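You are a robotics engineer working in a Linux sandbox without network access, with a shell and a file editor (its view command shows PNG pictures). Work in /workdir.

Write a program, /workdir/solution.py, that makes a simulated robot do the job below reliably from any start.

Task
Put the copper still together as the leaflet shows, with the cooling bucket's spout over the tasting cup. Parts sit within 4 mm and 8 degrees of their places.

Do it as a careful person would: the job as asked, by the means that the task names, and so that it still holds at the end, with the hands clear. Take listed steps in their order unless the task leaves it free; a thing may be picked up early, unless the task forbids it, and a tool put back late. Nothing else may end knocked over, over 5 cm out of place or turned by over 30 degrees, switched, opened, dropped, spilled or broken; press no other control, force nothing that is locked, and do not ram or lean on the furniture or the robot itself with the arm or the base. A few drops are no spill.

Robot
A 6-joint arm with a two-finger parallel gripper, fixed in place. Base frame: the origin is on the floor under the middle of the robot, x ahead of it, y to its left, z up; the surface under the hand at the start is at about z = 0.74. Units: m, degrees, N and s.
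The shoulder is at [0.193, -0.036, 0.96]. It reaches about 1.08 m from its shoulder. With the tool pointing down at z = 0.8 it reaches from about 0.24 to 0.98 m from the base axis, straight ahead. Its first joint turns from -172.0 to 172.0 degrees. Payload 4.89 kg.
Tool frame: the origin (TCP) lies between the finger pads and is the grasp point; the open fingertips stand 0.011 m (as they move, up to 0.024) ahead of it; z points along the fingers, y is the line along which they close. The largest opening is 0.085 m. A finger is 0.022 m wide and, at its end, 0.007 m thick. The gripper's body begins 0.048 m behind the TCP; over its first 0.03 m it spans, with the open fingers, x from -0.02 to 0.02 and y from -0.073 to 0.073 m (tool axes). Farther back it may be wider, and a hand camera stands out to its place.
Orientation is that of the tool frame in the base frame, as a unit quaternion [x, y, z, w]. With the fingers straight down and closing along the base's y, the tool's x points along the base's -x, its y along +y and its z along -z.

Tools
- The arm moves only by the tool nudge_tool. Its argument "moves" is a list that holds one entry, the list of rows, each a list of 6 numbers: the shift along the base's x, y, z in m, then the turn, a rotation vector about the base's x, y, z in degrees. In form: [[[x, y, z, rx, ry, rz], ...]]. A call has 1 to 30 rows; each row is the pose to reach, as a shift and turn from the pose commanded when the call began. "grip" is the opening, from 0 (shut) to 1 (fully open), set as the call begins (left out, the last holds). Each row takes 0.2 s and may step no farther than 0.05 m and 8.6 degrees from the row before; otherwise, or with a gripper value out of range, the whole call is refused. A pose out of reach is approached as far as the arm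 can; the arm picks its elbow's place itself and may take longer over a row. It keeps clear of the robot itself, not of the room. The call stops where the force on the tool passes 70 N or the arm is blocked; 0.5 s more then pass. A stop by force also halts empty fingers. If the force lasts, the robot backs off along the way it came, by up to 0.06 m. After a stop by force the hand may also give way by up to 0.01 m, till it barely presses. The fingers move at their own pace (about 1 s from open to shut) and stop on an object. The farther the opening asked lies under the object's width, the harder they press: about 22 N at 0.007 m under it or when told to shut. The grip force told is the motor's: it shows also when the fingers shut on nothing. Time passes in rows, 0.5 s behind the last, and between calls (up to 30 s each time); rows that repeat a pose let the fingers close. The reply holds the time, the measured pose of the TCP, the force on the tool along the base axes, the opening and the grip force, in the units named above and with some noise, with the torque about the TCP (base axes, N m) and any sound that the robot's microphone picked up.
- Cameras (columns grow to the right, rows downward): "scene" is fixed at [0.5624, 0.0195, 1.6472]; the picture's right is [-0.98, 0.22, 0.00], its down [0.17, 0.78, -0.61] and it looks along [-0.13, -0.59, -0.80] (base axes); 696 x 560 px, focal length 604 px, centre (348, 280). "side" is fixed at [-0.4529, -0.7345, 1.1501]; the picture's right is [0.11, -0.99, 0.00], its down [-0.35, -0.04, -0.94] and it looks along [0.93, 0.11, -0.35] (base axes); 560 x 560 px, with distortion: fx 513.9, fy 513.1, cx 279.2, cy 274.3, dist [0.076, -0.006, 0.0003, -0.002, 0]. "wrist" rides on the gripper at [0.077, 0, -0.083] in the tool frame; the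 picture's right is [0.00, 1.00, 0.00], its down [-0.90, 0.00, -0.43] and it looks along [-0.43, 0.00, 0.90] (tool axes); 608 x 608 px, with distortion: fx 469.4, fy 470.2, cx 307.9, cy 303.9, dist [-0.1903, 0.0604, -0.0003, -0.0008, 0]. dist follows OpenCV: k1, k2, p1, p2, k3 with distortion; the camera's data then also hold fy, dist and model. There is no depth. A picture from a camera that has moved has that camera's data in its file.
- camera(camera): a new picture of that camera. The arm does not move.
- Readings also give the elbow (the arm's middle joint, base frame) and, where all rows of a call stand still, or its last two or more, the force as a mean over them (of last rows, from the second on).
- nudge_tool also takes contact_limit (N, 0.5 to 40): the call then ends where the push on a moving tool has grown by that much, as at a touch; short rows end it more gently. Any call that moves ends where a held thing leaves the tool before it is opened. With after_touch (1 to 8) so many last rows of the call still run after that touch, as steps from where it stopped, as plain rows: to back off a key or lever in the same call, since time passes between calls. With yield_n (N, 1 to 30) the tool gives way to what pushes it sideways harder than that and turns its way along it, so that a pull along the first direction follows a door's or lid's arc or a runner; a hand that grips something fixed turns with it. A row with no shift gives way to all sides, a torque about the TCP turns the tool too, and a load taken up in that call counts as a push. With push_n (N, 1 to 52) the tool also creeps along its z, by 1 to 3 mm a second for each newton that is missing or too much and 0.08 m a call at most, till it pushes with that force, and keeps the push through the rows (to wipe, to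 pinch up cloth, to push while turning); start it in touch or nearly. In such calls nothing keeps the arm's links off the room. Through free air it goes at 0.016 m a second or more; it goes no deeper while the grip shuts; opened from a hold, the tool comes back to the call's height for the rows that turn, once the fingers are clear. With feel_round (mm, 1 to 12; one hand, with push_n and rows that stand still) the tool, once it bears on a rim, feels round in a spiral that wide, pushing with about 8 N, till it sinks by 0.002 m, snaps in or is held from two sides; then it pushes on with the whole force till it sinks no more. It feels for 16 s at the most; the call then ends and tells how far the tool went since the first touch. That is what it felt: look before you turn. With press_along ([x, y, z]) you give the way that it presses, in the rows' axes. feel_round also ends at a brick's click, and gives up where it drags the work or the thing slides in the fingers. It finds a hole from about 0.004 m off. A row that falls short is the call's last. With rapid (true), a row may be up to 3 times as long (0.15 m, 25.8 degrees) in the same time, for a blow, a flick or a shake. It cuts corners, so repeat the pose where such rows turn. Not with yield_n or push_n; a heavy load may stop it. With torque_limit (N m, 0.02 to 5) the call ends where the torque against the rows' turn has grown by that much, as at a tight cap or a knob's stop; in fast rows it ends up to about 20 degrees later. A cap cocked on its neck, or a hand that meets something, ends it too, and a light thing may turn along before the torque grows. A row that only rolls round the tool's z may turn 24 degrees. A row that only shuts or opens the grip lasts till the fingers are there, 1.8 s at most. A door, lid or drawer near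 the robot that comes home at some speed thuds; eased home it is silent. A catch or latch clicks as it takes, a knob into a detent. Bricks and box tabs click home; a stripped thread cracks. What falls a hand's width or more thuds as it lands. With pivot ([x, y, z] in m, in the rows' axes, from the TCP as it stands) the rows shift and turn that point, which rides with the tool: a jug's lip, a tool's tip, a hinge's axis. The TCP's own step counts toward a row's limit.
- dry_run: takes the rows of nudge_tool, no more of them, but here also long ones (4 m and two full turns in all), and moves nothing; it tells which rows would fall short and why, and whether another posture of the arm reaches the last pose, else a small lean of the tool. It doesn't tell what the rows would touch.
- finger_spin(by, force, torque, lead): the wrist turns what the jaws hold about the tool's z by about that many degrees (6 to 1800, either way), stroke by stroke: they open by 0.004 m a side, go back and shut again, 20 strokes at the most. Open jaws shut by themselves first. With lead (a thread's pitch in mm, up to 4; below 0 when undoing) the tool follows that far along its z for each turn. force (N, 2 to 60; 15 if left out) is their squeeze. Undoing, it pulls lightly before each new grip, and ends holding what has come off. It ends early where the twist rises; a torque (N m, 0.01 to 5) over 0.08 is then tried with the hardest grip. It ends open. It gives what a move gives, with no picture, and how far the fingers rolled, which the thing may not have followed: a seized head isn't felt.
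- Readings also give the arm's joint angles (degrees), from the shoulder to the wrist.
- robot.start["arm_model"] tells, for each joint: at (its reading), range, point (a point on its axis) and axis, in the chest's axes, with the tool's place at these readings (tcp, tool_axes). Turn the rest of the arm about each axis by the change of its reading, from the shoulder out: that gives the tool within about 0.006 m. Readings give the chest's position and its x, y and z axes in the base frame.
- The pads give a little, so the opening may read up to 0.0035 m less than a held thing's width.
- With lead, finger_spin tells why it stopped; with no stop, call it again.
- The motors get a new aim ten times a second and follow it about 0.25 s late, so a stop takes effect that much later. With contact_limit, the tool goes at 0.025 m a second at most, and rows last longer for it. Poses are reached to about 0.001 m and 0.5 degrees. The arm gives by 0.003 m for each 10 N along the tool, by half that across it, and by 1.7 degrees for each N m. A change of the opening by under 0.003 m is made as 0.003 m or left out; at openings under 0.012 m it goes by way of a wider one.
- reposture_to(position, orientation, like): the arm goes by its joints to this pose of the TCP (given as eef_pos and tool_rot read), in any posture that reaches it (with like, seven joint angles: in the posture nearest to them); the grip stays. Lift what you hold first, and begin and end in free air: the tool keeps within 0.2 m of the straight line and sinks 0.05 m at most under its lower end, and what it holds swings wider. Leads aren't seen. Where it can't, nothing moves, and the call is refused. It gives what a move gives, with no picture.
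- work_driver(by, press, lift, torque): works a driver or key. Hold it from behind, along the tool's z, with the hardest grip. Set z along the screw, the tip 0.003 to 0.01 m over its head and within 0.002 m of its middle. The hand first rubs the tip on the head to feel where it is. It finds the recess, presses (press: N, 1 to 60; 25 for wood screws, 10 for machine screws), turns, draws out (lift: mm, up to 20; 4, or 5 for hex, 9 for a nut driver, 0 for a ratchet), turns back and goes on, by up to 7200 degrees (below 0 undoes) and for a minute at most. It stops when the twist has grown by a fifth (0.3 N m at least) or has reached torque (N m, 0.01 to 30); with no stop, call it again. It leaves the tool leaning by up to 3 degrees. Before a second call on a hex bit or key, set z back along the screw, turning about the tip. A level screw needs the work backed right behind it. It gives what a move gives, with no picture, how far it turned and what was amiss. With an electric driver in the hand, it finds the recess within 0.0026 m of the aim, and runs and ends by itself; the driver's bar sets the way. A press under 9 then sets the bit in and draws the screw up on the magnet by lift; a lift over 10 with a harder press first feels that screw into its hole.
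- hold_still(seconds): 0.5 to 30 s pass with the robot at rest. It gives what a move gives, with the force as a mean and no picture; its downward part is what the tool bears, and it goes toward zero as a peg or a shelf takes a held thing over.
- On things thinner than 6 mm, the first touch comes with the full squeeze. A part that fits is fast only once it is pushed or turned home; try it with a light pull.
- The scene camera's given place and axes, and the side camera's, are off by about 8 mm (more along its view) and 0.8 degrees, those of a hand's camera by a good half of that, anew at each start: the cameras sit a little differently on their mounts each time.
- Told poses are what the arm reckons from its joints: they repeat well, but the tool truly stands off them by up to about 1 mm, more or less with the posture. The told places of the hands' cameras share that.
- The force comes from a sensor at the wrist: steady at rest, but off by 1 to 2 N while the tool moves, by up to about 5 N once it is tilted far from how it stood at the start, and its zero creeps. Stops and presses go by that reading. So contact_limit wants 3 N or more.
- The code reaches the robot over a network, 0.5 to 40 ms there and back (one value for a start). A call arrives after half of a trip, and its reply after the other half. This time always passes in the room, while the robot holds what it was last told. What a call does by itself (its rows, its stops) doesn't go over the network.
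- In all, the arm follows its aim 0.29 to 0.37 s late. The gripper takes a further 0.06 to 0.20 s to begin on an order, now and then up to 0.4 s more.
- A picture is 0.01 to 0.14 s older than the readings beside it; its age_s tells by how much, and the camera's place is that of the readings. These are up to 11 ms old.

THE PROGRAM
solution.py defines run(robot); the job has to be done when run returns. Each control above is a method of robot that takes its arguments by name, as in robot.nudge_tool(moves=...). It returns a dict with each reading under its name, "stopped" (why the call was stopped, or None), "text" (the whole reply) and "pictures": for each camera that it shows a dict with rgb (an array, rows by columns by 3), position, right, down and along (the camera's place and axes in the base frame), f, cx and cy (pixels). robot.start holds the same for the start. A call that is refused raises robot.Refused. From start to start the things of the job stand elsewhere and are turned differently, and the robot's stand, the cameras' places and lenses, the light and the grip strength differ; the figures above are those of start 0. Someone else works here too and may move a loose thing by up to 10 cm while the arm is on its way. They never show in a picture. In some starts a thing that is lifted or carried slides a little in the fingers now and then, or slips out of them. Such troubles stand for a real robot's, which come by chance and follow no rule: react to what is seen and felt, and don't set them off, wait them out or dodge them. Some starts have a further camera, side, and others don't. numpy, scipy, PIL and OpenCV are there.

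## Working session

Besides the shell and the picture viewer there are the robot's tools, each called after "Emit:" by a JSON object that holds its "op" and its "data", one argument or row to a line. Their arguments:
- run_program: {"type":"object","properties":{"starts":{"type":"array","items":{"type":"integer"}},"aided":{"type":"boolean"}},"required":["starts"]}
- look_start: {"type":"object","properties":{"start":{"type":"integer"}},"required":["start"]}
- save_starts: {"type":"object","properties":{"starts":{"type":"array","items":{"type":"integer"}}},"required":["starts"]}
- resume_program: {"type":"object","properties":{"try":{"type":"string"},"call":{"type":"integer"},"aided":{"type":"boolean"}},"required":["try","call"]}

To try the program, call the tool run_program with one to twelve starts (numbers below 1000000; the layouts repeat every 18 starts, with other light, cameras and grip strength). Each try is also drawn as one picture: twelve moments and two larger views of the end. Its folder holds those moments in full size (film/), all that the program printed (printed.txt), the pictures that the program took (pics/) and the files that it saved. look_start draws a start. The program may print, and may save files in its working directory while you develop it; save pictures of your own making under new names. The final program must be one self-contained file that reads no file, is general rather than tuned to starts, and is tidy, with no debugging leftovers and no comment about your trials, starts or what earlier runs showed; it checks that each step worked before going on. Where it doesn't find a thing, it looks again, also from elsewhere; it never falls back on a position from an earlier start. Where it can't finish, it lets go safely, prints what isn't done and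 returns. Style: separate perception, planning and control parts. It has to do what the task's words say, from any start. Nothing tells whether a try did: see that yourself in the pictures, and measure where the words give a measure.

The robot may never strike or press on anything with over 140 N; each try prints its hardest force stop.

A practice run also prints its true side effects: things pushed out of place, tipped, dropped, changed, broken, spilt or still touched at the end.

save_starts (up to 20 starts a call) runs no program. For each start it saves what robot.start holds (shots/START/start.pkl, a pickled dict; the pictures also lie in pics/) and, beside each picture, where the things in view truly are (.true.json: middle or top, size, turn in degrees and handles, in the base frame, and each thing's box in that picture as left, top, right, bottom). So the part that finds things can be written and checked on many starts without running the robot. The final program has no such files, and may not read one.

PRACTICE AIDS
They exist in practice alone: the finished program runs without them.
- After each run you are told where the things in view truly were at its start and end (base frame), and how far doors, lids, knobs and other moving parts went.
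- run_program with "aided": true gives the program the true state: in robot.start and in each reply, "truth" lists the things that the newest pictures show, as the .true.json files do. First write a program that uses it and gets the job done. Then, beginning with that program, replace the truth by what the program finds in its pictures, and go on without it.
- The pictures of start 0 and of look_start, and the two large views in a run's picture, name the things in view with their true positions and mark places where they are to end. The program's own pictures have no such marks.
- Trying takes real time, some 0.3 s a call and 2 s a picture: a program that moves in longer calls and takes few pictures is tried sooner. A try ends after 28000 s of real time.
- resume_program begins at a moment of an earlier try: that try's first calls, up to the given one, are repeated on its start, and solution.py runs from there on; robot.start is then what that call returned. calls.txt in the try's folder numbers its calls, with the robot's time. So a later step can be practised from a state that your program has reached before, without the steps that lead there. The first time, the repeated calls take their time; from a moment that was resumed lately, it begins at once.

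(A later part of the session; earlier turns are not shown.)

```bash
cd /workdir; cat src/a_head.py src/b_shape.py src/c_kit.py
```

```text
"""Assemble the copper still as its leaflet shows.

The file has five parts: geometry, the shapes of the kit, perception, planning and control.
Shapes are written in millimetres; everything else is in metres, degrees and newtons.
"""
from functools import cached_property, lru_cache

import cv2
import numpy as np
from scipy import ndimage
from scipy.spatial.transform import Rotation

MM = 0.001
UP = np.array([0.0, 0.0, 1.0])


# ======================================================================================
# Geometry
# ======================================================================================

def pose(position=(0, 0, 0), yaw=0.0, pitch=0.0, roll=0.0):
    """A 4x4 pose: turned about x, then y, then z, then shifted."""
    matrix = np.eye(4)
    matrix[:3, :3] = Rotation.from_euler("xyz", [roll, pitch, yaw], degrees=True).as_matrix()
    matrix[:3, 3] = position
    return matrix


def inverse(matrix):
    result = np.eye(4)
    result[:3, :3] = matrix[:3, :3].T
    result[:3, 3] = -matrix[:3, :3].T @ matrix[:3, 3]
    return result


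def apply(matrix, points):
    return np.asarray(points, float) @ matrix[:3, :3].T + matrix[:3, 3]


def shifted(matrix, shift):
    result = matrix.copy()
    result[:3, 3] += shift
    return result


def twisted(matrix, twist, pivot):
    """The pose after a shift twist[:3] and a turn twist[3:] (radians) about a pivot."""
    turn = Rotation.from_rotvec(twist[3:]).as_matrix()
    result = np.eye(4)
    result[:3, :3] = turn @ matrix[:3, :3]
    result[:3, 3] = turn @ (matrix[:3, 3] - pivot) + pivot + twist[:3]
    return result


def unit(vectors):
    vectors = np.asarray(vectors, float)
    return vectors / np.maximum(np.linalg.norm(vectors, axis=-1, keepdims=True), 1e-12)


def wrap(angle, period=360.0):
    return (angle + period / 2) % period - period / 2


def heading(vector):
    return float(np.degrees(np.arctan2(vector[1], vector[0])))


def direction(angle):
    return np.array([np.cos(np.radians(angle)), np.sin(np.radians(angle)), 0.0])


def yaw_of(matrix):
    return heading(matrix[:3, 0])


def angle_between(first, second):
    return float(np.degrees(np.arccos(np.clip(unit(first) @ unit(second), -1, 1))))


def tilt_of(matrix):
    return angle_between(matrix[:3, 2], UP)


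def turn_between(first, second):
    """The shortest rotation vector (radians) that takes one direction to another."""
    return unit(np.cross(first, second)) * np.radians(angle_between(first, second))


def perpendiculars(axis):
    first = unit(np.cross([0.0, 1.0, 0.0] if abs(axis[1]) < 0.9 else [1.0, 0.0, 0.0], axis))
    return first, np.cross(axis, first)


WOOD, COPPER, BRASS, IRON, SLATE, WHITE, BLUE, STEEL, WALNUT, HOLLOW = range(10)


class Shape:
    """A rigid body made of cone-shaped bands and boxes.

    It tells which of its edges face an eye, where rays hit it and how far points are from it.
    """

    SPACING = 2.0 * MM

    def __init__(self):
        self._bands, self._boxes, self._edges, self._flanks, self._skin = [], [], [], [], []

    def lathe(self, material, profile, at=(0, 0, 0), axis=UP, rims=True):
        """Add a body of revolution.

        The profile lists (radius, height) with the solid on its left; a third entry changes the
        material from that point on.
        """
        origin, axis = np.array(at, float) * MM, unit(axis)
        first, second = perpendiculars(axis)
        points = np.array([point[:2] for point in profile], float) * MM
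        steps = np.diff(points, axis=0)
        normals = unit(np.c_[steps[:, 1], -steps[:, 0]])
        materials = []
        for point in profile[:-1]:
            material = point[2] if len(point) > 2 else material
            materials.append(material)

        def spokes(radius, spacing):
            count = max(12, int(2 * np.pi * radius / spacing))
            angles = np.arange(count)[:, None] * 2 * np.pi / count
            return np.cos(angles) * first + np.sin(angles) * second

        for start, step, normal, stuff in zip(points, steps, normals, materials):
            self._bands.append([*origin, *axis, *start, *step, *normal, stuff])
            count = max(1, round(np.linalg.norm(step) / self.SPACING))
            for index, share in enumerate((np.arange(count) + 0.5) / count):
                radius, height = start + share * step
                if abs(normal[0]) > 0.05:
                    self._flanks.append([*(origin + height * axis), *axis, radius, *normal])
                if index % 2 == 0:
                    for out in spokes(radius, 2 * self.SPACING):
                        self._skin.append([*(origin + height * axis + radius * out),
                                           *(normal[0] * out + normal[1] * axis), stuff])
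        closed = np.allclose(points[0], points[-1])
        for index in range(0 if closed else 1, len(steps) if rims else 0):
            (radius, height), before, after = points[index], normals[index - 1], normals[index]
            sharp = before @ after < 0.8 or materials[index - 1] != materials[index]
            for out in spokes(radius, self.SPACING):
                self._edges.append([*(origin + height * axis + radius * out), *np.cross(axis, out),
                                    *(before[0] * out + before[1] * axis),
                                    *(after[0] * out + after[1] * axis), sharp])
        return self

    def tube(self, material, path, radius):
        for start, end in zip(np.array(path, float)[:-1], np.array(path, float)[1:]):
            length = np.linalg.norm(end - start)
            self.lathe(material, [(0, 0), (radius, 0), (radius, length), (0, length)],
                       start, end - start, rims=False)
        return self

    def box(self, material, low, high):
        low, high = np.array(low, float) * MM, np.array(high, float) * MM
        self._boxes.append([*low, *high, material])
        middle, half, axes = (low + high) / 2, (high - low) / 2, np.eye(3)

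        def spread(k, spacing):
            count = max(1, int(2 * half[k] / spacing))
            return ((np.arange(count) + 0.5) / count * 2 - 1) * half[k]

        for i, j, k in ((0, 1, 2), (1, 2, 0), (2, 0, 1)):
            for a in (-1, 1):
                face = middle + a * half[i] * axes[i]
                for b in (-1, 1):
                    for along in spread(k, 1.5 * self.SPACING):
                        self._edges.append([*(face + b * half[j] * axes[j] + along * axes[k]),
                                            *axes[k], *(a * axes[i]), *(b * axes[j]), True])
                for u in spread(j, 4 * self.SPACING):
                    for v in spread(k, 4 * self.SPACING):
                        self._skin.append([*(face + u * axes[j] + v * axes[k]), *(a * axes[i]),
                                           material])
        return self

    def done(self):
        self.bands = np.array(self._bands, float).reshape(-1, 13)
        self.boxes = np.array(self._boxes, float).reshape(-1, 7)
        self.edges = np.array(self._edges, float).reshape(-1, 13)
        self.flanks = np.array(self._flanks, float).reshape(-1, 9)
        self.skin = np.array(self._skin, float).reshape(-1, 7)
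        self.cloud = np.vstack([self.skin[:, :3], self.edges[:, :3]])
        self.middle = (self.cloud.min(axis=0) + self.cloud.max(axis=0)) / 2
        self.reach = np.linalg.norm(self.cloud - self.middle, axis=1).max() + 2 * MM
        return self

    def outline(self, eye):
        """Points, tangents and outward normals of the creases and contours that face the eye."""
        edges, flanks = self.edges, self.flanks
        to_eye = unit(eye - edges[:, :3])
        before = np.sum(to_eye * edges[:, 6:9], axis=1)
        after = np.sum(to_eye * edges[:, 9:12], axis=1)
        crease = (edges[:, 12] > 0) & (before > 0) & (after > 0)
        edges = edges[crease | (before * after < 0)]
        points, tangents = [edges[:, :3]], [edges[:, 3:6]]
        normals = [unit(edges[:, 6:9] + edges[:, 9:12])]

        centre, axis = flanks[:, :3], flanks[:, 3:6]
        radius, outward, upward = flanks[:, 6:7], flanks[:, 7:8], flanks[:, 8:9]
        height = np.sum((eye - centre) * axis, axis=1, keepdims=True)
        level = eye - centre - height * axis
        cosine = (radius - upward * height / outward) / (
            np.linalg.norm(level, axis=1, keepdims=True) + 1e-9)
        real = np.abs(cosine[:, 0]) < 1
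        sine = np.sqrt(np.maximum(1 - cosine ** 2, 0))
        for side in (-1, 1):
            out = cosine * unit(level) + side * sine * np.cross(axis, unit(level))
            points.append((centre + radius * out)[real])
            tangents.append((outward * axis - upward * out)[real])
            normals.append((outward * out + upward * axis)[real])
        return np.vstack(points), np.vstack(tangents), np.vstack(normals)

    def cast(self, eye, rays):
        """For unit rays from the eye: the distance to the first hit and the material there."""
        depth, stuff = np.full(len(rays), np.inf), np.full(len(rays), -1)
        to_middle = self.middle - eye
        near = np.flatnonzero(to_middle @ to_middle - (rays @ to_middle) ** 2 < self.reach ** 2)
        if not len(near):
            return depth, stuff
        hits = np.hstack([self._hit_bands(eye, rays[near]), self._hit_boxes(eye, rays[near])])
        depth[near] = hits.min(axis=1)
        stuff[near] = np.r_[self.bands[:, 12], self.boxes[:, 6]][hits.argmin(axis=1)]
        stuff[np.isinf(depth)] = -1
        return depth, stuff

    def _hit_bands(self, eye, rays):
        offset, axis = eye - self.bands[:, :3], self.bands[:, 3:6]
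        radius, height, d_radius, d_height, outward, upward = self.bands[:, 6:12].T
        eye_height, climb = np.sum(offset * axis, axis=1), rays @ axis.T
        a, b = 1 - climb ** 2, rays @ offset.T - eye_height * climb
        c = np.sum(offset ** 2, axis=1) - eye_height ** 2
        k = outward * radius + upward * (height - eye_height)
        qa = outward ** 2 * a - (upward * climb) ** 2
        qb = outward ** 2 * b + upward * climb * k
        root = np.sqrt(np.maximum(qb ** 2 - qa * (outward ** 2 * c - k ** 2), 0))
        best = np.full(a.shape, np.inf)
        for sign in (-1, 1):
            t = (sign * root - qb) / np.where(np.abs(qa) < 1e-12, 1e-12, qa)
            across = np.sqrt(np.maximum((a * t + 2 * b) * t + c, 0)) - radius
            along = eye_height + t * climb - height
            share = (across * d_radius + along * d_height) / (d_radius ** 2 + d_height ** 2)
            hit = ((t > 0) & (t < best) & (share >= 0) & (share <= 1)
                   & (np.abs(outward * across + upward * along) < 1e-6))
            best[hit] = t[hit]
        return best

    def _hit_boxes(self, eye, rays):
        rays = np.where(np.abs(rays) < 1e-9, 1e-9, rays)[:, None]
        first, second = (self.boxes[:, :3] - eye) / rays, (self.boxes[:, 3:6] - eye) / rays
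        enter, leave = np.minimum(first, second).max(axis=2), np.maximum(first, second).min(axis=2)
        return np.where((enter < leave) & (enter > 0), enter, np.inf)

    def distance(self, points):
        """The distance of each point from the surface."""
        offset = points[:, None] - self.bands[:, :3]
        along = np.sum(offset * self.bands[:, 3:6], axis=2)
        across = np.sqrt(np.maximum(np.sum(offset ** 2, axis=2) - along ** 2, 0)) - self.bands[:, 6]
        along = along - self.bands[:, 7]
        d_radius, d_height = self.bands[:, 8], self.bands[:, 9]
        share = (across * d_radius + along * d_height) / (d_radius ** 2 + d_height ** 2)
        share = np.clip(share, 0, 1)
        to_bands = np.hypot(across - share * d_radius, along - share * d_height)
        beyond = np.maximum(self.boxes[:, :3] - points[:, None], points[:, None] - self.boxes[:, 3:6])
        to_boxes = np.linalg.norm(np.maximum(beyond, 0), axis=2) + np.minimum(beyond.max(axis=2), 0)
        return np.hstack([to_bands, to_boxes]).min(axis=1)


# ======================================================================================
# The kit, the things around it and the hand
# ======================================================================================

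TABLE = 0.74
TOLD_MOUNT = pose((0.0769, 0, -0.0834), pitch=-25.47) @ pose(yaw=90)

FIRE, TRAY, SAUCER = np.array([-65, 12, 0]), np.array([80, 12, 0]), np.array([80, -46, 0])
LEG_ANGLES, LEG_CIRCLE, PIPE_SPAN = (90, 210, 330), 50.5, 145


def collar(outer, inner, foot, top, chamfer=0.0):
    mouth = [(inner + chamfer, top), (inner, top - chamfer)] if chamfer else [(inner, top)]
    return [(outer, foot), (outer, top), *mouth, (inner, foot), (outer, foot)]


def base_shape():
    shape = Shape().box(SLATE, (-133.5, -78.7, 0), (133.5, 79.3, 20))
    shape.lathe(BRASS, collar(25.4, 22.5, 20, 26.1, 2.0), FIRE)
    shape.lathe(BRASS, collar(20.0, 17.3, 20, 26.1, 2.0), SAUCER)
    for angle in LEG_ANGLES:
        shape.lathe(BRASS, collar(8.2, 5.1, 20, 29, 2.6), FIRE + LEG_CIRCLE * direction(angle))
        foot = TRAY + 27 * direction(angle)
        shape.tube(IRON, [foot + 20 * UP, foot + 90 * UP], 3.35)
    tray = [(0, 90), (33.45, 90), (33.45, 100), (32.8, 100), (30.2, 97.2), (30.2, 93), (0, 93)]
    return shape.lathe(IRON, tray, TRAY).done()


def burner_shape():
    return Shape().lathe(BRASS, [(0, 0), (19.8, 0), (21, 1.3), (21, 28), (9.1, 28), (7.5, 26.4),
                                 (7.5, 14), (0, 14)]).done()


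def cup_shape():
    return Shape().lathe(WHITE, [(0, 0), (14.8, 0), (15.8, 1), (18.2, 38.2, BLUE), (19.2, 39),
                                 (19.1, 39.8), (18.2, 40.4), (17.3, 39.8), (17, 38.8, WHITE),
                                 (14, 3), (0, 3)]).done()


def wick_shape():
    return Shape().lathe(BRASS, [(0, 0), (5, 0), (6.1, 1.2), (6.1, 10.3), (11, 10.3), (11, 20.2),
                                 (3.2, 22.6, WHITE), (3.2, 28), (2.2, 29), (0, 29)]).done()


def trivet_shape():
    shape = Shape().lathe(IRON, collar(46.8, 44, 54, 70))
    for angle in LEG_ANGLES:
        shape.lathe(IRON, [(0, 0), (2.3, 0), (3.85, 3), (3.85, 65), (0, 65)],
                    LEG_CIRCLE * direction(angle))
    return shape.done()


def boiler_shape():
    return Shape().lathe(COPPER, [
        (0, 0), (38, 0), (48.5, 8), (55, 20), (57.2, 31), (57.2, 38.3, BRASS), (57.2, 39.7, COPPER),
        (55.2, 47), (50, 58), (42.6, 67.6), (35, 74.6), (24.3, 80.5), (24.3, 100.3),
        (22.6, 100.3, HOLLOW), (21.8, 97), (21.8, 60), (0, 60)]).done()


def dome_shape():
    return Shape().lathe(COPPER, [
        (0, 0), (18.5, 0), (20.3, 2), (20.3, 12), (25.1, 12), (25.1, 14.5), (20.5, 14.5),
        (25.7, 21.7), (28.6, 31.7), (27.2, 40.7), (22.3, 48.7), (15.2, 55), (10.2, 62.2, BRASS),
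        (10.2, 76), (9.6, 76), (7.1, 73.4), (7.1, 62, COPPER), (0, 62)]).done()


def bucket_shape():
    shape = Shape().lathe(COPPER, [
        (0, 0), (27.2, 0), (28.55, 1.4), (28.55, 28.8, BRASS), (28.55, 30.2, COPPER),
        (28.55, 64.9, BRASS), (28.55, 66.3, COPPER), (28.55, 85), (26.6, 85, HOLLOW), (26.2, 82),
        (26.2, 3), (0, 3)])
    spout = [(0, -28, 17.2), (0, -54.5, 15.7), (0, -57.5, 12.7), (0, -57.5, 6)]
    return shape.tube(BRASS, spout, 2.85).done()


def coil_shape():
    shape = Shape().lathe(COPPER, [(0, 0), (20, 0), (20, 64), (0, 64)], rims=False)
    shape.lathe(BRASS, [(20.8, 67.5), (24.9, 67.5), (24.9, 74), (28.4, 74), (28.4, 77.2),
                        (20.8, 77.2), (20.8, 67.5)])
    shape.lathe(BRASS, [(0, 77), (10.25, 77), (10.25, 105.2), (9.7, 105.2), (7.1, 102.6), (7.1, 91),
                        (0, 91)])
    shape.box(BRASS, (-20.7, -2.8, 74), (20.7, 2.8, 77.2))
    return shape.box(BRASS, (-2.8, -20.7, 74), (2.8, 20.7, 77.2)).done()


def pipe_shape():
    shape = Shape().lathe(BRASS, [(0, 35), (5.7, 35), (5.7, 51), (8.65, 51), (8.65, 77.4),
                                  (5.8, 77.4), (3.7, 75.3, HOLLOW), (3.7, 59), (0, 59)])
    path = [(8, 0, 63.2), (51, 0, 74.4), (58, 0, 74.4), (130, 0, 62), (137.5, 0, 58.4),
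            (142.5, 0, 53), (PIPE_SPAN, 0, 45), (PIPE_SPAN, 0, 0)]
    return shape.tube(COPPER, path, 5.7).done()


def thermometer_shape():
    return Shape().lathe(STEEL, [(0, 0), (1.5, 0), (2.9, 3), (2.9, 18), (15.9, 18), (15.9, 29),
                                 (14.9, 30.3, WHITE), (0, 30.3)]).done()


def stand_shape():
    shape = Shape().box(WALNUT, (-19.4, -26.9, 0), (254.6, 26.9, 11.8))
    for x, outer, inner, top in ((0, 11.75, 7, 59), (PIPE_SPAN, 11.75, 7, 24), (190, 8.7, 4, 30),
                                 (235, 12.4, 8, 23)):
        shape.lathe(WALNUT, collar(outer, inner, 11.8, top), (x, 0, 0))
    return shape.done()


def fingertip(gap):
    """How far the fingertips stand ahead of the TCP at an opening."""
    link = 57.15 * MM
    return 24 * MM - link + np.sqrt(link ** 2 - (gap / 2 - 5.5 * MM) ** 2)


@lru_cache(maxsize=None)
def hand_boxes(gap_mm):
    """The hand as boxes in the tool frame (mm): rows of low and high corners, the pads first."""
    half, tip = gap_mm / 2, fingertip(gap_mm * MM) / MM
    boxes = []
    for width, inner, outer, back, front in (
            (11, half, half + 7.5, tip - 38, tip),
            (8, half + 6, half + 14, tip - 40, tip - 8),
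            (14, half + 2, half + 26, tip - 62, tip - 32),
            (19.5, half / 2 + 4, half + 22, -70, tip - 38),
            (14, 20, max(half + 32, 66), -100, tip - 52)):
        boxes += [(-width, inner, back, width, outer, front),
                  (-width, -outer, back, width, -inner, front)]
    boxes += [(-20, -40, -80, 20, 40, -48), (-38, -43, -150, 38, 43, -78),
              (64, -16, -116, 104, 16, -75), (30, -8, -135, 80, 8, -95),
              (-64, -22, -115, -36, 22, -58)]
    return np.array(boxes, float)


@lru_cache(maxsize=None)
def hand_shape(gap_mm):
    """The hand, a little oversized, as far as it can hide things from its own camera."""
    shape = Shape()
    for box in hand_boxes(gap_mm)[:11]:
        shape.box(IRON, box[:3] - 1.2, box[3:] + 1.2)
    return shape.done()
```

```bash
cd /workdir; cat src/d_view.py src/f_kin.py dev/collect.py
```

```text
# ======================================================================================
# Perception
# ======================================================================================

class View:
    """One picture with its camera. A hand camera's view also knows the tool's pose."""

    def __init__(self, picture, mount=None, gap=None):
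        self.told = np.eye(4)
        axes = np.array([picture["right"], picture["down"], picture["along"]], float).T
        self.told[:3, :3] = Rotation.from_matrix(axes).as_matrix()
        self.told[:3, 3] = picture["position"]
        self.focal = np.array([picture["f"], picture.get("fy", picture["f"])], float)
        self.centre = np.array([picture["cx"], picture["cy"]], float)
        self.lens = np.array(picture.get("dist", np.zeros(5)), float)
        self.rgb = np.ascontiguousarray(picture["rgb"])
        self.size = np.array(self.rgb.shape[1::-1])
        self.mount, self.gap = mount, gap
        self.tool = None if mount is None else self.told @ inverse(TOLD_MOUNT)

    @property
    def pose(self):
        return self.told if self.mount is None else self.tool @ self.mount.pose

    @property
    def eye(self):
        return self.pose[:3, 3]

    @cached_property
    def smooth(self):
        """The picture with its dark tones lifted and its grain evened out."""
        return cv2.GaussianBlur(np.sqrt(self.rgb.astype(np.float32) + 20) * 16, (0, 0), 0.7)

    def project(self, points):
        local = apply(inverse(self.pose), points)
        depth = np.maximum(local[..., 2], 1e-6)
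        x, y = local[..., 0] / depth, local[..., 1] / depth
        k1, k2, p1, p2, k3 = self.lens
        square = np.minimum(x * x + y * y, 2.0)
        gain = 1 + square * (k1 + square * (k2 + square * k3))
        bent = np.stack([x * gain + 2 * p1 * x * y + p2 * (square + 2 * x * x),
                         y * gain + 2 * p2 * x * y + p1 * (square + 2 * y * y)], axis=-1)
        return bent * self.focal + self.centre

    def rays(self, pixels):
        matrix = np.array([[self.focal[0], 0, self.centre[0]], [0, self.focal[1], self.centre[1]],
                           [0, 0, 1]])
        flat = cv2.undistortPoints(np.array(pixels, float).reshape(-1, 1, 2), matrix, self.lens)
        return unit(np.c_[flat[:, 0], np.ones(len(flat))]) @ self.pose[:3, :3].T

    def inside(self, pixels, margin=3):
        return np.all((pixels > margin) & (pixels < self.size - 1 - margin), axis=-1)

    def cast(self, bodies, rays):
        """The first hits of rays on bodies, which are (shape, pose) pairs."""
        depth, stuff = np.full(len(rays), np.inf), np.full(len(rays), -1)
        for shape, place in bodies:
            hit, material = shape.cast(apply(inverse(place), self.eye), rays @ place[:3, :3])
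            stuff = np.where(hit < depth, material, stuff)
            depth = np.minimum(depth, hit)
        return depth, stuff

    def sees(self, points, bodies=()):
        """Which points lie in the picture, hidden neither by the bodies nor by the hand."""
        seen = self.inside(self.project(points))
        if self.tool is not None:
            bodies = [*bodies, (hand_shape(round(self.gap / MM)), self.tool)]
        offsets = points[seen] - self.eye
        depth, _ = self.cast(bodies, unit(offsets))
        seen[seen] = depth > np.linalg.norm(offsets, axis=1) - 0.3 * MM
        return seen


class Mount:
    """Where the hand camera sits in the tool frame."""

    def __init__(self):
        self.pose = TOLD_MOUNT.copy()


def sample(image, pixels):
    """Bilinear samples of an image at a two-dimensional array of pixels."""
    return cv2.remap(image, pixels.astype(np.float32), None, cv2.INTER_LINEAR,
                     borderMode=cv2.BORDER_REPLICATE)


class Contour:
    """The edges of a posed shape that one view should show, and the search for them."""

    STEP = 0.5
    FAINT = 3.0

    def __init__(self, view, shape, place, others=()):
        points, tangents, normals = shape.outline(apply(inverse(place), view.eye))
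        seen = view.sees(apply(place, points + 0.15 * MM * normals), [(shape, place), *others])
        self.view, self.share = view, float(seen.mean())
        self.points, self.tangents = points[seen], tangents[seen]

    def __len__(self):
        return len(self.points)

    def lines(self, place):
        """Each edge point in space and in the picture, with the picture's normal to the edge."""
        points = apply(place, self.points)
        pixels = self.view.project(points)
        along = unit(self.view.project(points + 1e-4 * self.tangents @ place[:3, :3].T) - pixels)
        return points, pixels, np.c_[-along[:, 1], along[:, 0]]

    def strengths(self, pixels, normals, reach):
        """How clear an edge of the right direction is at offsets along the normals."""
        offsets = np.arange(-reach - 2 * self.STEP, reach + 2.5 * self.STEP, self.STEP)
        line = pixels[:, None] + offsets[:, None] * normals[:, None]
        along = np.c_[normals[:, 1], -normals[:, 0]][:, None]
        left, middle, right = (sample(self.view.smooth, line + k * along) for k in (-1, 0, 1))
        mean = (left + middle + right) / 3
        across = np.linalg.norm(mean[:, 2:] - mean[:, :-2], axis=2) / (2 * self.STEP)
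        sideways = np.linalg.norm(right - left, axis=2)[:, 1:-1] / 2
        return offsets[1:-1], across * across ** 2 / (across ** 2 + 4 * sideways ** 2 + 1e-6)

    def match(self, place, spread):
        """The nearest clear edge in the picture for each point: its offset and its weight."""
        points, pixels, normals = self.lines(place)
        offsets, strength = self.strengths(pixels, normals, np.ceil(2.5 * spread))
        before, here, after = strength[:, :-2], strength[:, 1:-1], strength[:, 2:]
        peak = (here > before) & (here >= after)
        bend = np.minimum(before + after - 2 * here, -1e-6)
        where = offsets[1:-1] + self.STEP * np.clip((before - after) / (2 * bend), -1, 1)
        clear = here ** 2 / (here ** 2 + (2 * self.FAINT) ** 2)
        weight = peak * clear * np.exp(-0.5 * (where / spread) ** 2)
        total = weight.sum(axis=1)
        offset = np.sum(weight * where, axis=1) / (total + 1e-9)
        slopes = np.stack([np.sum((self.view.project(points + 1e-5 * axis) - pixels) * normals,
                                  axis=1) / 1e-5 for axis in np.eye(3)], axis=1)
        return points, slopes, offset, total / (total + 0.3)


def twist_rows(points, slopes, pivot):
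    return np.hstack([slopes, np.cross(points - pivot, slopes)])


SLIDE = np.array([0.02, 0.02, 0, 0, 0, 0])
SLIDE_AND_TURN = np.array([0.02, 0.02, 0, 0, 0, 0.3])
ANY_WAY = np.array([0.02, 0.02, 0.02, 0.3, 0.3, 0.3])


def fit(shape, place, views, freedom, others=(), spreads=(4, 2.5, 1.5, 1.0, 0.7), axes=np.eye(3)):
    """Move a shape till its edges lie on those in the pictures.

    The freedom gives the likely size of the shift along and the turn about each of the axes.
    """
    basis = np.kron(np.eye(2), axes) * freedom
    for spread in spreads:
        contours = [c for c in (Contour(v, shape, place, others) for v in views) if len(c) > 5]
        for _ in range(4 if contours else 0):
            pivot = apply(place, shape.middle)
            normal, right = 30 * np.eye(6), np.zeros(6)
            for contour in contours:
                points, slopes, offset, weight = contour.match(place, spread)
                rows = twist_rows(points, slopes, pivot) @ basis
                normal += (rows.T * weight) @ rows
                right += (rows.T * weight) @ offset
            place = twisted(place, 1.4 * basis @ np.linalg.solve(normal, right), pivot)
    return place


def calibrate(mount, bodies, views, spreads=(8, 5, 3, 2, 1.5, 1.0, 1.0)):
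    """Find the hand camera's true mount from views of things that stand on the table.

    Moves the mount and returns the things' poses.
    """
    places = [place for _, place in bodies]
    free = np.diag(SLIDE_AND_TURN)[:, [0, 1, 5]]
    count = 6 + 3 * len(bodies)
    for spread in spreads:
        contours = [(index, Contour(view, shape, places[index]))
                    for index, (shape, _) in enumerate(bodies) for view in views]
        for _ in range(4):
            normal, right = 30 * np.eye(count), np.zeros(count)
            for index, contour in contours:
                if len(contour) < 20:
                    continue
                view = contour.view
                points, slopes, offset, weight = contour.match(places[index], spread)
                rows = np.zeros((len(points), count))
                rows[:, :6] = -twist_rows(points, slopes, view.eye) @ np.kron(
                    np.eye(2), view.tool[:3, :3]) * ANY_WAY
                rows[:, 6 + 3 * index:9 + 3 * index] = twist_rows(
                    points, slopes, places[index][:3, 3]) @ free
                normal += (rows.T * weight) @ rows
                right += (rows.T * weight) @ offset
            step = 1.4 * np.linalg.solve(normal, right)
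            mount.pose = twisted(mount.pose, step[:6] * ANY_WAY, mount.pose[:3, 3])
            places = [twisted(place, free @ step[6 + 3 * index:9 + 3 * index], place[:3, 3])
                      for index, place in enumerate(places)]
    return places


# ======================================================================================
# Planning
# ======================================================================================

def tool_pose(position, yaw, pitch=0.0):
    """A tool pose with the fingers down, or pitched from there toward the heading yaw.

    The hand camera stands on the side opposite to that heading.
    """
    return pose(position, yaw, 180 - pitch)


class Kinematics:
    """The arm's geometry, read from its model.

    A posture is (swing, reach, height, pitch, splay, roll): the first joint's angle, the place of
    the wrist in the arm's plane, and the three angles of the tool against that plane (radians).
    """

    def __init__(self, start):
        model = start["arm_model"]
        points, axes = np.array(model["point"]), np.array(model["axis"])
        chest = np.array(start["chest position"])
        side = unit(axes[1])
        self.centre = points[0] + chest
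        self.offset = (points[5] - points[0]) @ side
        self.upper, self.fore = (np.linalg.norm(np.cross(b - a, side))
                                 for a, b in ((points[1], points[3]), (points[3], points[4])))
        self.wrist = abs((points[6] - points[5]) @ axes[5])
        self.hand = (np.array(model["tcp"]) - points[5]) @ axes[6]
        self.swing_limit = np.radians(model["range"][0][1] - 10)
        self.roll_limit = np.radians(model["range"][6][1] - 5)

    def bearing(self, point):
        """The arm's heading when the tool points down at this point."""
        level = np.asarray(point)[:2] - self.centre[:2]
        return heading(level) - np.degrees(np.arcsin(self.offset / max(np.hypot(*level), 0.2)))

    def posture(self, tool):
        """The posture for a tool pose, or None where the arm doesn't reach it with ease."""
        forward = tool[:3, 2]
        hub = tool[:3, 3] - self.hand * forward
        swing = np.radians(self.bearing(hub))
        out = np.array([np.cos(swing), np.sin(swing), 0])
        side = np.array([-out[1], out[0], 0])
        pitch, splay = np.arctan2(forward @ out, -forward[2]), np.arcsin(forward @ side)
        level = unit(side - (side @ forward) * forward)
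        roll = np.arctan2(level @ tool[:3, 0], level @ tool[:3, 1])
        reach = (hub - self.centre) @ out - self.wrist * np.cos(pitch)
        height = hub[2] - self.centre[2] - self.wrist * np.sin(pitch)
        if (reach < 0.14 or not 0.22 < np.hypot(reach, height) < self.upper + self.fore - 0.01
                or not -0.95 < pitch < 1.4 or abs(splay) > 1.05
                or abs(roll) > self.roll_limit or abs(swing) > self.swing_limit):
            return None
        return np.array([swing, reach, height, pitch, splay, roll])

    def tool(self, posture):
        swing, reach, height, pitch, splay, roll = posture
        hub = (reach + self.wrist * np.cos(pitch), self.offset, height + self.wrist * np.sin(pitch))
        turn = pose(hub, 0, 180 - np.degrees(pitch), -np.degrees(splay))
        return (pose(self.centre, np.degrees(swing)) @ turn
                @ pose((0, 0, self.hand), np.degrees(roll)))

    def links(self, posture):
        """Centres of balls, 5.5 cm in radius, that cover the arm from the elbow to the hand."""
        swing, reach, height, pitch, splay, _ = posture
        span = np.hypot(reach, height)
        rise = np.arctan2(height, reach) + np.arccos(
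            np.clip((span ** 2 + self.upper ** 2 - self.fore ** 2) / (2 * span * self.upper), -1, 1))
        elbow = self.upper * np.array([np.cos(rise), 0, np.sin(rise)])
        wrist, side = np.array([reach, 0, height]), np.array([0, self.offset, 0])
        across = np.array([np.cos(pitch), 0, np.sin(pitch)])
        hub = wrist + side + self.wrist * across
        forward = np.array([np.sin(pitch) * np.cos(splay), np.sin(splay),
                            -np.cos(pitch) * np.cos(splay)])
        balls = np.vstack([np.linspace(elbow, wrist, 8), np.linspace(elbow, elbow + 1.2 * side, 4),
                           np.linspace(wrist - 0.1 * side, wrist + side, 4),
                           np.linspace(wrist + side - 0.015 * across, hub, 3),
                           np.linspace(hub - 0.015 * forward, hub + 0.07 * forward, 3)])
        return apply(pose(self.centre, np.degrees(swing)), balls)


import pickle
def run(robot):
    K=Kinematics(robot.start)
    T={t['name']:t for t in robot.start['truth']}
    cur=pose(robot.start['eef_pos']);cur[:3,:3]=Rotation.from_quat(robot.start['tool_rot']).as_matrix()
    out=[]
    def go(goal):
        nonlocal cur
        a,b=K.posture(cur),K.posture(goal)
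        n=int(max(np.linalg.norm(goal[:3,3]-cur[:3,3])/0.03,np.degrees(np.abs(a-b)[[0,3,4,5]].sum())/7))+1
        P=[K.tool(q) for q in np.linspace(a,b,n+1)[1:]]+[goal]*2
        for i in range(0,len(P),30):
            rows=[[*(p[:3,3]-cur[:3,3]),*Rotation.from_matrix(p[:3,:3]@cur[:3,:3].T).as_rotvec(degrees=True)] for p in P[i:i+30]]
            r=robot.nudge_tool(moves=[rows]);cur=P[i:i+30][-1]
            if r['stopped']: print(r['text'])
        return r
    def shot(tag,cam='wrist'):
        r=robot.camera(camera=cam);out.append((tag,r['pictures'][cam],r['truth']))
    go(shifted(cur,(0,0,1.12-cur[2,3])))
    C=np.array([t['centre'] for t in T.values()])
    for j,rad in enumerate((0.36,0.58,0.80)):
        step=np.degrees(0.26/(rad+0.1))
        for az in np.arange(-130,90,step)[::(1 if j%2==0 else -1)]:
            p=K.centre+rad*direction(az);p[2]=1.11
            if np.linalg.norm(C[:,:2]-(p+0.08*direction(az))[:2],axis=1).min()>0.27: continue
            go(tool_pose(p,az));shot('survey')
    b=np.array(T['still base']['centre']);b[2]=0.77
    az=K.bearing(b)
    for dy,pit,d in[(-120,0,0.36),(-60,10,0.33),(0,-20,0.36),(0,15,0.27),(60,10,0.33),(120,0,0.36)]:
        t=tool_pose((0,0,0),az+dy,pit);cam=t@TOLD_MOUNT;t[:3,3]=b-d*unit(cam[:3,2]-0.15*cam[:3,1])-cam[:3,3]
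        if K.posture(t) is None or (abs(dy)>50 and t[2,3]<0.93): continue
        go(shifted(cur,(0,0,1.1-cur[2,3])) if K.posture(shifted(cur,(0,0,1.1-cur[2,3]))) is not None else cur)
        if K.posture(shifted(t,(0,0,1.1-t[2,3]))) is None: continue
        go(shifted(t,(0,0,1.1-t[2,3])));go(t);shot('calib')
    pickle.dump((robot.start,out),open('shots.pkl','wb'))
```

Emit:
{"op": "run_program", "data": {
  "starts": [18,19,20,21,22,23],
  "aided": true
}}

```text
start 18: the program ran to its end; ended at 81 s after 55 calls; force stops 0; side effects: none; picture: runs/006_start18/film.png
truly, at the start (base frame, m): still base middle [0.382, -0.534, 0.79], turned -53.0 degrees; spirit burner middle [0.745, -0.315, 0.754], turned 110.0 degrees; wick holder middle [0.244, -0.783, 0.754], turned 125.0 degrees; tasting cup middle [0.022, -0.649, 0.76], turned 105.0 degrees; iron trivet middle [0.456, -0.266, 0.775], turned -110.0 degrees; copper boiler middle [0.695, -0.591, 0.79], turned -160.0 degrees; copper dome middle [0.788, -0.479, 0.778], turned 105.0 degrees; cooling bucket middle [0.288, -0.685, 0.782], turned -81.0 degrees; copper coil middle [0.145, -0.83, 0.792], turned -53.0 degrees; swan neck pipe middle [0.324, -0.785, 0.792], turned -133.0 degrees; thermometer middle [0.41, -0.763, 0.755], turned 153.0 degrees
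truly, at the end (base frame, m): still base middle [0.382, -0.534, 0.79], turned -53.0 degrees; spirit burner middle [0.745, -0.315, 0.754], turned 110.0 degrees; wick holder middle [0.244, -0.783, 0.754], turned 125.0 degrees; tasting cup middle [0.022, -0.649, 0.76], turned 105.0 degrees; iron trivet middle [0.456, -0.266, 0.775], turned -110.0 degrees; copper boiler middle [0.695, -0.591, 0.79], turned -160.0 degrees; copper dome middle [0.788, -0.479, 0.778], turned 105.0 degrees; cooling bucket middle [0.288, -0.685, 0.782], turned -81.0 degrees; copper coil middle [0.145, -0.83, 0.792], turned -53.0 degrees; swan neck pipe middle [0.324, -0.785, 0.792], turned -133.0 degrees; thermometer middle [0.41, -0.763, 0.755], turned 153.0 degrees; pipe stand middle [0.293, -0.818, 0.769], turned -133.0 degrees; leaflet middle [0.441, -0.925, 0.873], turned -136.0 degrees

start 19: the program ran to its end; ended at 75 s after 45 calls; force stops 0; side effects: none; picture: runs/006_start19/film.png
truly, at the start (base frame, m): still base middle [0.646, -0.509, 0.79], turned -135.0 degrees; spirit burner middle [0.971, -0.315, 0.754], turned 34.0 degrees; wick holder middle [0.232, -0.775, 0.754], turned -23.0 degrees; tasting cup middle [0.426, -0.746, 0.76], turned 37.0 degrees; iron trivet middle [0.717, -0.264, 0.775], turned 107.0 degrees; copper boiler middle [0.878, -0.41, 0.79], turned -112.0 degrees; copper dome middle [0.806, -0.143, 0.778], turned 177.0 degrees; cooling bucket middle [0.34, -0.582, 0.782], turned 163.0 degrees; copper coil middle [0.339, -0.971, 0.792], turned 144.0 degrees; swan neck pipe middle [0.519, -0.763, 0.792], turned -135.0 degrees; thermometer middle [0.328, -0.71, 0.755], turned -154.0 degrees
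truly, at the end (base frame, m): still base middle [0.646, -0.509, 0.79], turned -135.0 degrees; spirit burner middle [0.971, -0.315, 0.754], turned 34.0 degrees; wick holder middle [0.232, -0.775, 0.754], turned -23.0 degrees; tasting cup middle [0.426, -0.746, 0.76], turned 37.0 degrees; iron trivet middle [0.717, -0.264, 0.775], turned 107.0 degrees; copper boiler middle [0.878, -0.41, 0.79], turned -112.0 degrees; copper dome middle [0.806, -0.143, 0.778], turned 177.0 degrees; cooling bucket middle [0.34, -0.582, 0.782], turned 163.0 degrees; copper coil middle [0.339, -0.971, 0.792], turned 144.0 degrees; swan neck pipe middle [0.519, -0.763, 0.792], turned -135.0 degrees; thermometer middle [0.328, -0.71, 0.755], turned -154.0 degrees; leaflet middle [0.651, -0.838, 0.873], turned -134.0 degrees; pipe stand middle [0.487, -0.796, 0.769], turned -135.0 degrees

start 20: the program ran to its end; ended at 80 s after 49 calls; force stops 0; side effects: none; picture: runs/006_start20/film.png
truly, at the start (base frame, m): still base middle [0.708, -0.306, 0.79], turned -129.0 degrees; spirit burner middle [1.023, -0.256, 0.754], turned 42.0 degrees; wick holder middle [0.352, -0.714, 0.754], turned 131.0 degrees; tasting cup middle [0.509, -0.389, 0.76], turned 141.0 degrees; iron trivet middle [0.532, -0.1, 0.775], turned 100.0 degrees; copper boiler middle [0.795, 0.002, 0.79], turned 169.0 degrees; copper dome middle [0.937, -0.064, 0.778], turned -115.0 degrees; cooling bucket middle [0.47, -0.307, 0.782], turned 129.0 degrees; copper coil middle [0.359, -0.575, 0.792], turned -85.0 degrees; swan neck pipe middle [0.523, -0.611, 0.792], turned -137.0 degrees; thermometer middle [0.429, -0.481, 0.755], turned 113.0 degrees
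truly, at the end (base frame, m): still base middle [0.708, -0.306, 0.79], turned -129.0 degrees; spirit burner middle [1.023, -0.256, 0.754], turned 42.0 degrees; wick holder middle [0.352, -0.714, 0.754], turned 131.0 degrees; tasting cup middle [0.509, -0.389, 0.76], turned 141.0 degrees; iron trivet middle [0.532, -0.1, 0.775], turned 100.0 degrees; copper boiler middle [0.795, 0.002, 0.79], turned 169.0 degrees; copper dome middle [0.937, -0.064, 0.778], turned -115.0 degrees; cooling bucket middle [0.47, -0.307, 0.782], turned 129.0 degrees; copper coil middle [0.359, -0.575, 0.792], turned -85.0 degrees; swan neck pipe middle [0.523, -0.611, 0.792], turned -137.0 degrees; thermometer middle [0.429, -0.481, 0.755], turned 113.0 degrees

start 21: the program ran to its end; ended at 78 s after 50 calls; force stops 0; side effects: none; picture: runs/006_start21/film.png
truly, at the start (base frame, m): still base middle [0.609, -0.377, 0.79], turned -64.0 degrees; spirit burner middle [0.8, -0.013, 0.754], turned 80.0 degrees; wick holder middle [0.467, -0.455, 0.754], turned 153.0 degrees; tasting cup middle [0.235, -0.683, 0.76], turned 27.0 degrees; iron trivet middle [0.713, -0.165, 0.775], turned 31.0 degrees; copper boiler middle [0.869, -0.486, 0.79], turned 114.0 degrees; copper dome middle [0.992, -0.372, 0.778], turned -71.0 degrees; cooling bucket middle [0.341, -0.253, 0.782], turned -111.0 degrees; copper coil middle [0.431, -0.53, 0.792], turned 34.0 degrees; swan neck pipe middle [0.515, -0.609, 0.792], turned -134.0 degrees; thermometer middle [0.403, -0.609, 0.755], turned -31.0 degrees
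truly, at the end (base frame, m): still base middle [0.609, -0.377, 0.79], turned -64.0 degrees; spirit burner middle [0.8, -0.013, 0.754], turned 80.0 degrees; wick holder middle [0.467, -0.455, 0.754], turned 153.0 degrees; tasting cup middle [0.235, -0.683, 0.76], turned 27.0 degrees; iron trivet middle [0.713, -0.165, 0.775], turned 31.0 degrees; copper boiler middle [0.869, -0.486, 0.79], turned 114.0 degrees; copper dome middle [0.992, -0.372, 0.778], turned -71.0 degrees; cooling bucket middle [0.341, -0.253, 0.782], turned -111.0 degrees; copper coil middle [0.431, -0.53, 0.792], turned 34.0 degrees; swan neck pipe middle [0.515, -0.609, 0.792], turned -134.0 degrees; thermometer middle [0.403, -0.609, 0.755], turned -31.0 degrees; pipe stand middle [0.484, -0.642, 0.769], turned -134.0 degrees; leaflet middle [0.636, -0.737, 0.873], turned -135.0 degrees

start 22: the program ran to its end; ended at 82 s after 51 calls; force stops 0; side effects: none; picture: runs/006_start22/film.png
truly, at the start (base frame, m): still base middle [0.607, -0.113, 0.79], turned 8.0 degrees; spirit burner middle [0.546, 0.053, 0.754], turned -55.0 degrees; wick holder middle [0.624, -0.598, 0.754], turned -65.0 degrees; tasting cup middle [0.644, -0.541, 0.76], turned 117.0 degrees; iron trivet middle [0.835, -0.125, 0.775], turned -81.0 degrees; copper boiler middle [0.894, 0.034, 0.79], turned -123.0 degrees; copper dome middle [0.9, 0.209, 0.778], turned 50.0 degrees; cooling bucket middle [0.684, -0.407, 0.782], turned 165.0 degrees; copper coil middle [0.525, -0.318, 0.792], turned -12.0 degrees; swan neck pipe middle [0.784, -0.415, 0.792], turned -89.0 degrees; thermometer middle [0.694, -0.32, 0.755], turned 70.0 degrees
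truly, at the end (base frame, m): still base middle [0.607, -0.113, 0.79], turned 8.0 degrees; spirit burner middle [0.546, 0.053, 0.754], turned -55.0 degrees; wick holder middle [0.624, -0.598, 0.754], turned -65.0 degrees; tasting cup middle [0.644, -0.541, 0.76], turned 117.0 degrees; iron trivet middle [0.835, -0.125, 0.775], turned -81.0 degrees; copper boiler middle [0.894, 0.034, 0.79], turned -123.0 degrees; copper dome middle [0.9, 0.209, 0.778], turned 50.0 degrees; cooling bucket middle [0.684, -0.407, 0.782], turned 165.0 degrees; copper coil middle [0.525, -0.318, 0.792], turned -12.0 degrees; swan neck pipe middle [0.784, -0.415, 0.792], turned -89.0 degrees; thermometer middle [0.694, -0.32, 0.755], turned 70.0 degrees

start 23: the program ran to its end; ended at 89 s after 55 calls; force stops 0; side effects: none; picture: runs/006_start23/film.png
truly, at the start (base frame, m): still base middle [0.607, -0.003, 0.79], turned -168.0 degrees; spirit burner middle [0.701, 0.174, 0.754], turned -99.0 degrees; wick holder middle [0.828, -0.091, 0.754], turned -13.0 degrees; tasting cup middle [0.649, -0.159, 0.76], turned 100.0 degrees; iron trivet middle [0.6, 0.277, 0.775], turned -85.0 degrees; copper boiler middle [0.8, 0.288, 0.79], turned -107.0 degrees; copper dome middle [0.636, 0.5, 0.778], turned 16.0 degrees; cooling bucket middle [0.546, -0.197, 0.782], turned -146.0 degrees; copper coil middle [0.557, -0.345, 0.792], turned -171.0 degrees; swan neck pipe middle [0.785, -0.23, 0.792], turned -82.0 degrees; thermometer middle [0.684, -0.477, 0.755], turned -22.0 degrees
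truly, at the end (base frame, m): still base middle [0.607, -0.003, 0.79], turned -168.0 degrees; spirit burner middle [0.701, 0.174, 0.754], turned -99.0 degrees; wick holder middle [0.828, -0.091, 0.754], turned -13.0 degrees; tasting cup middle [0.649, -0.159, 0.76], turned 100.0 degrees; iron trivet middle [0.6, 0.277, 0.775], turned -85.0 degrees; copper boiler middle [0.8, 0.288, 0.79], turned -107.0 degrees; copper dome middle [0.636, 0.5, 0.778], turned 16.0 degrees; cooling bucket middle [0.546, -0.197, 0.782], turned -146.0 degrees; copper coil middle [0.557, -0.345, 0.792], turned -171.0 degrees; swan neck pipe middle [0.785, -0.23, 0.792], turned -82.0 degrees; thermometer middle [0.684, -0.477, 0.755], turned -22.0 degrees; pipe stand middle [0.791, -0.275, 0.769], turned -82.0 degrees
```

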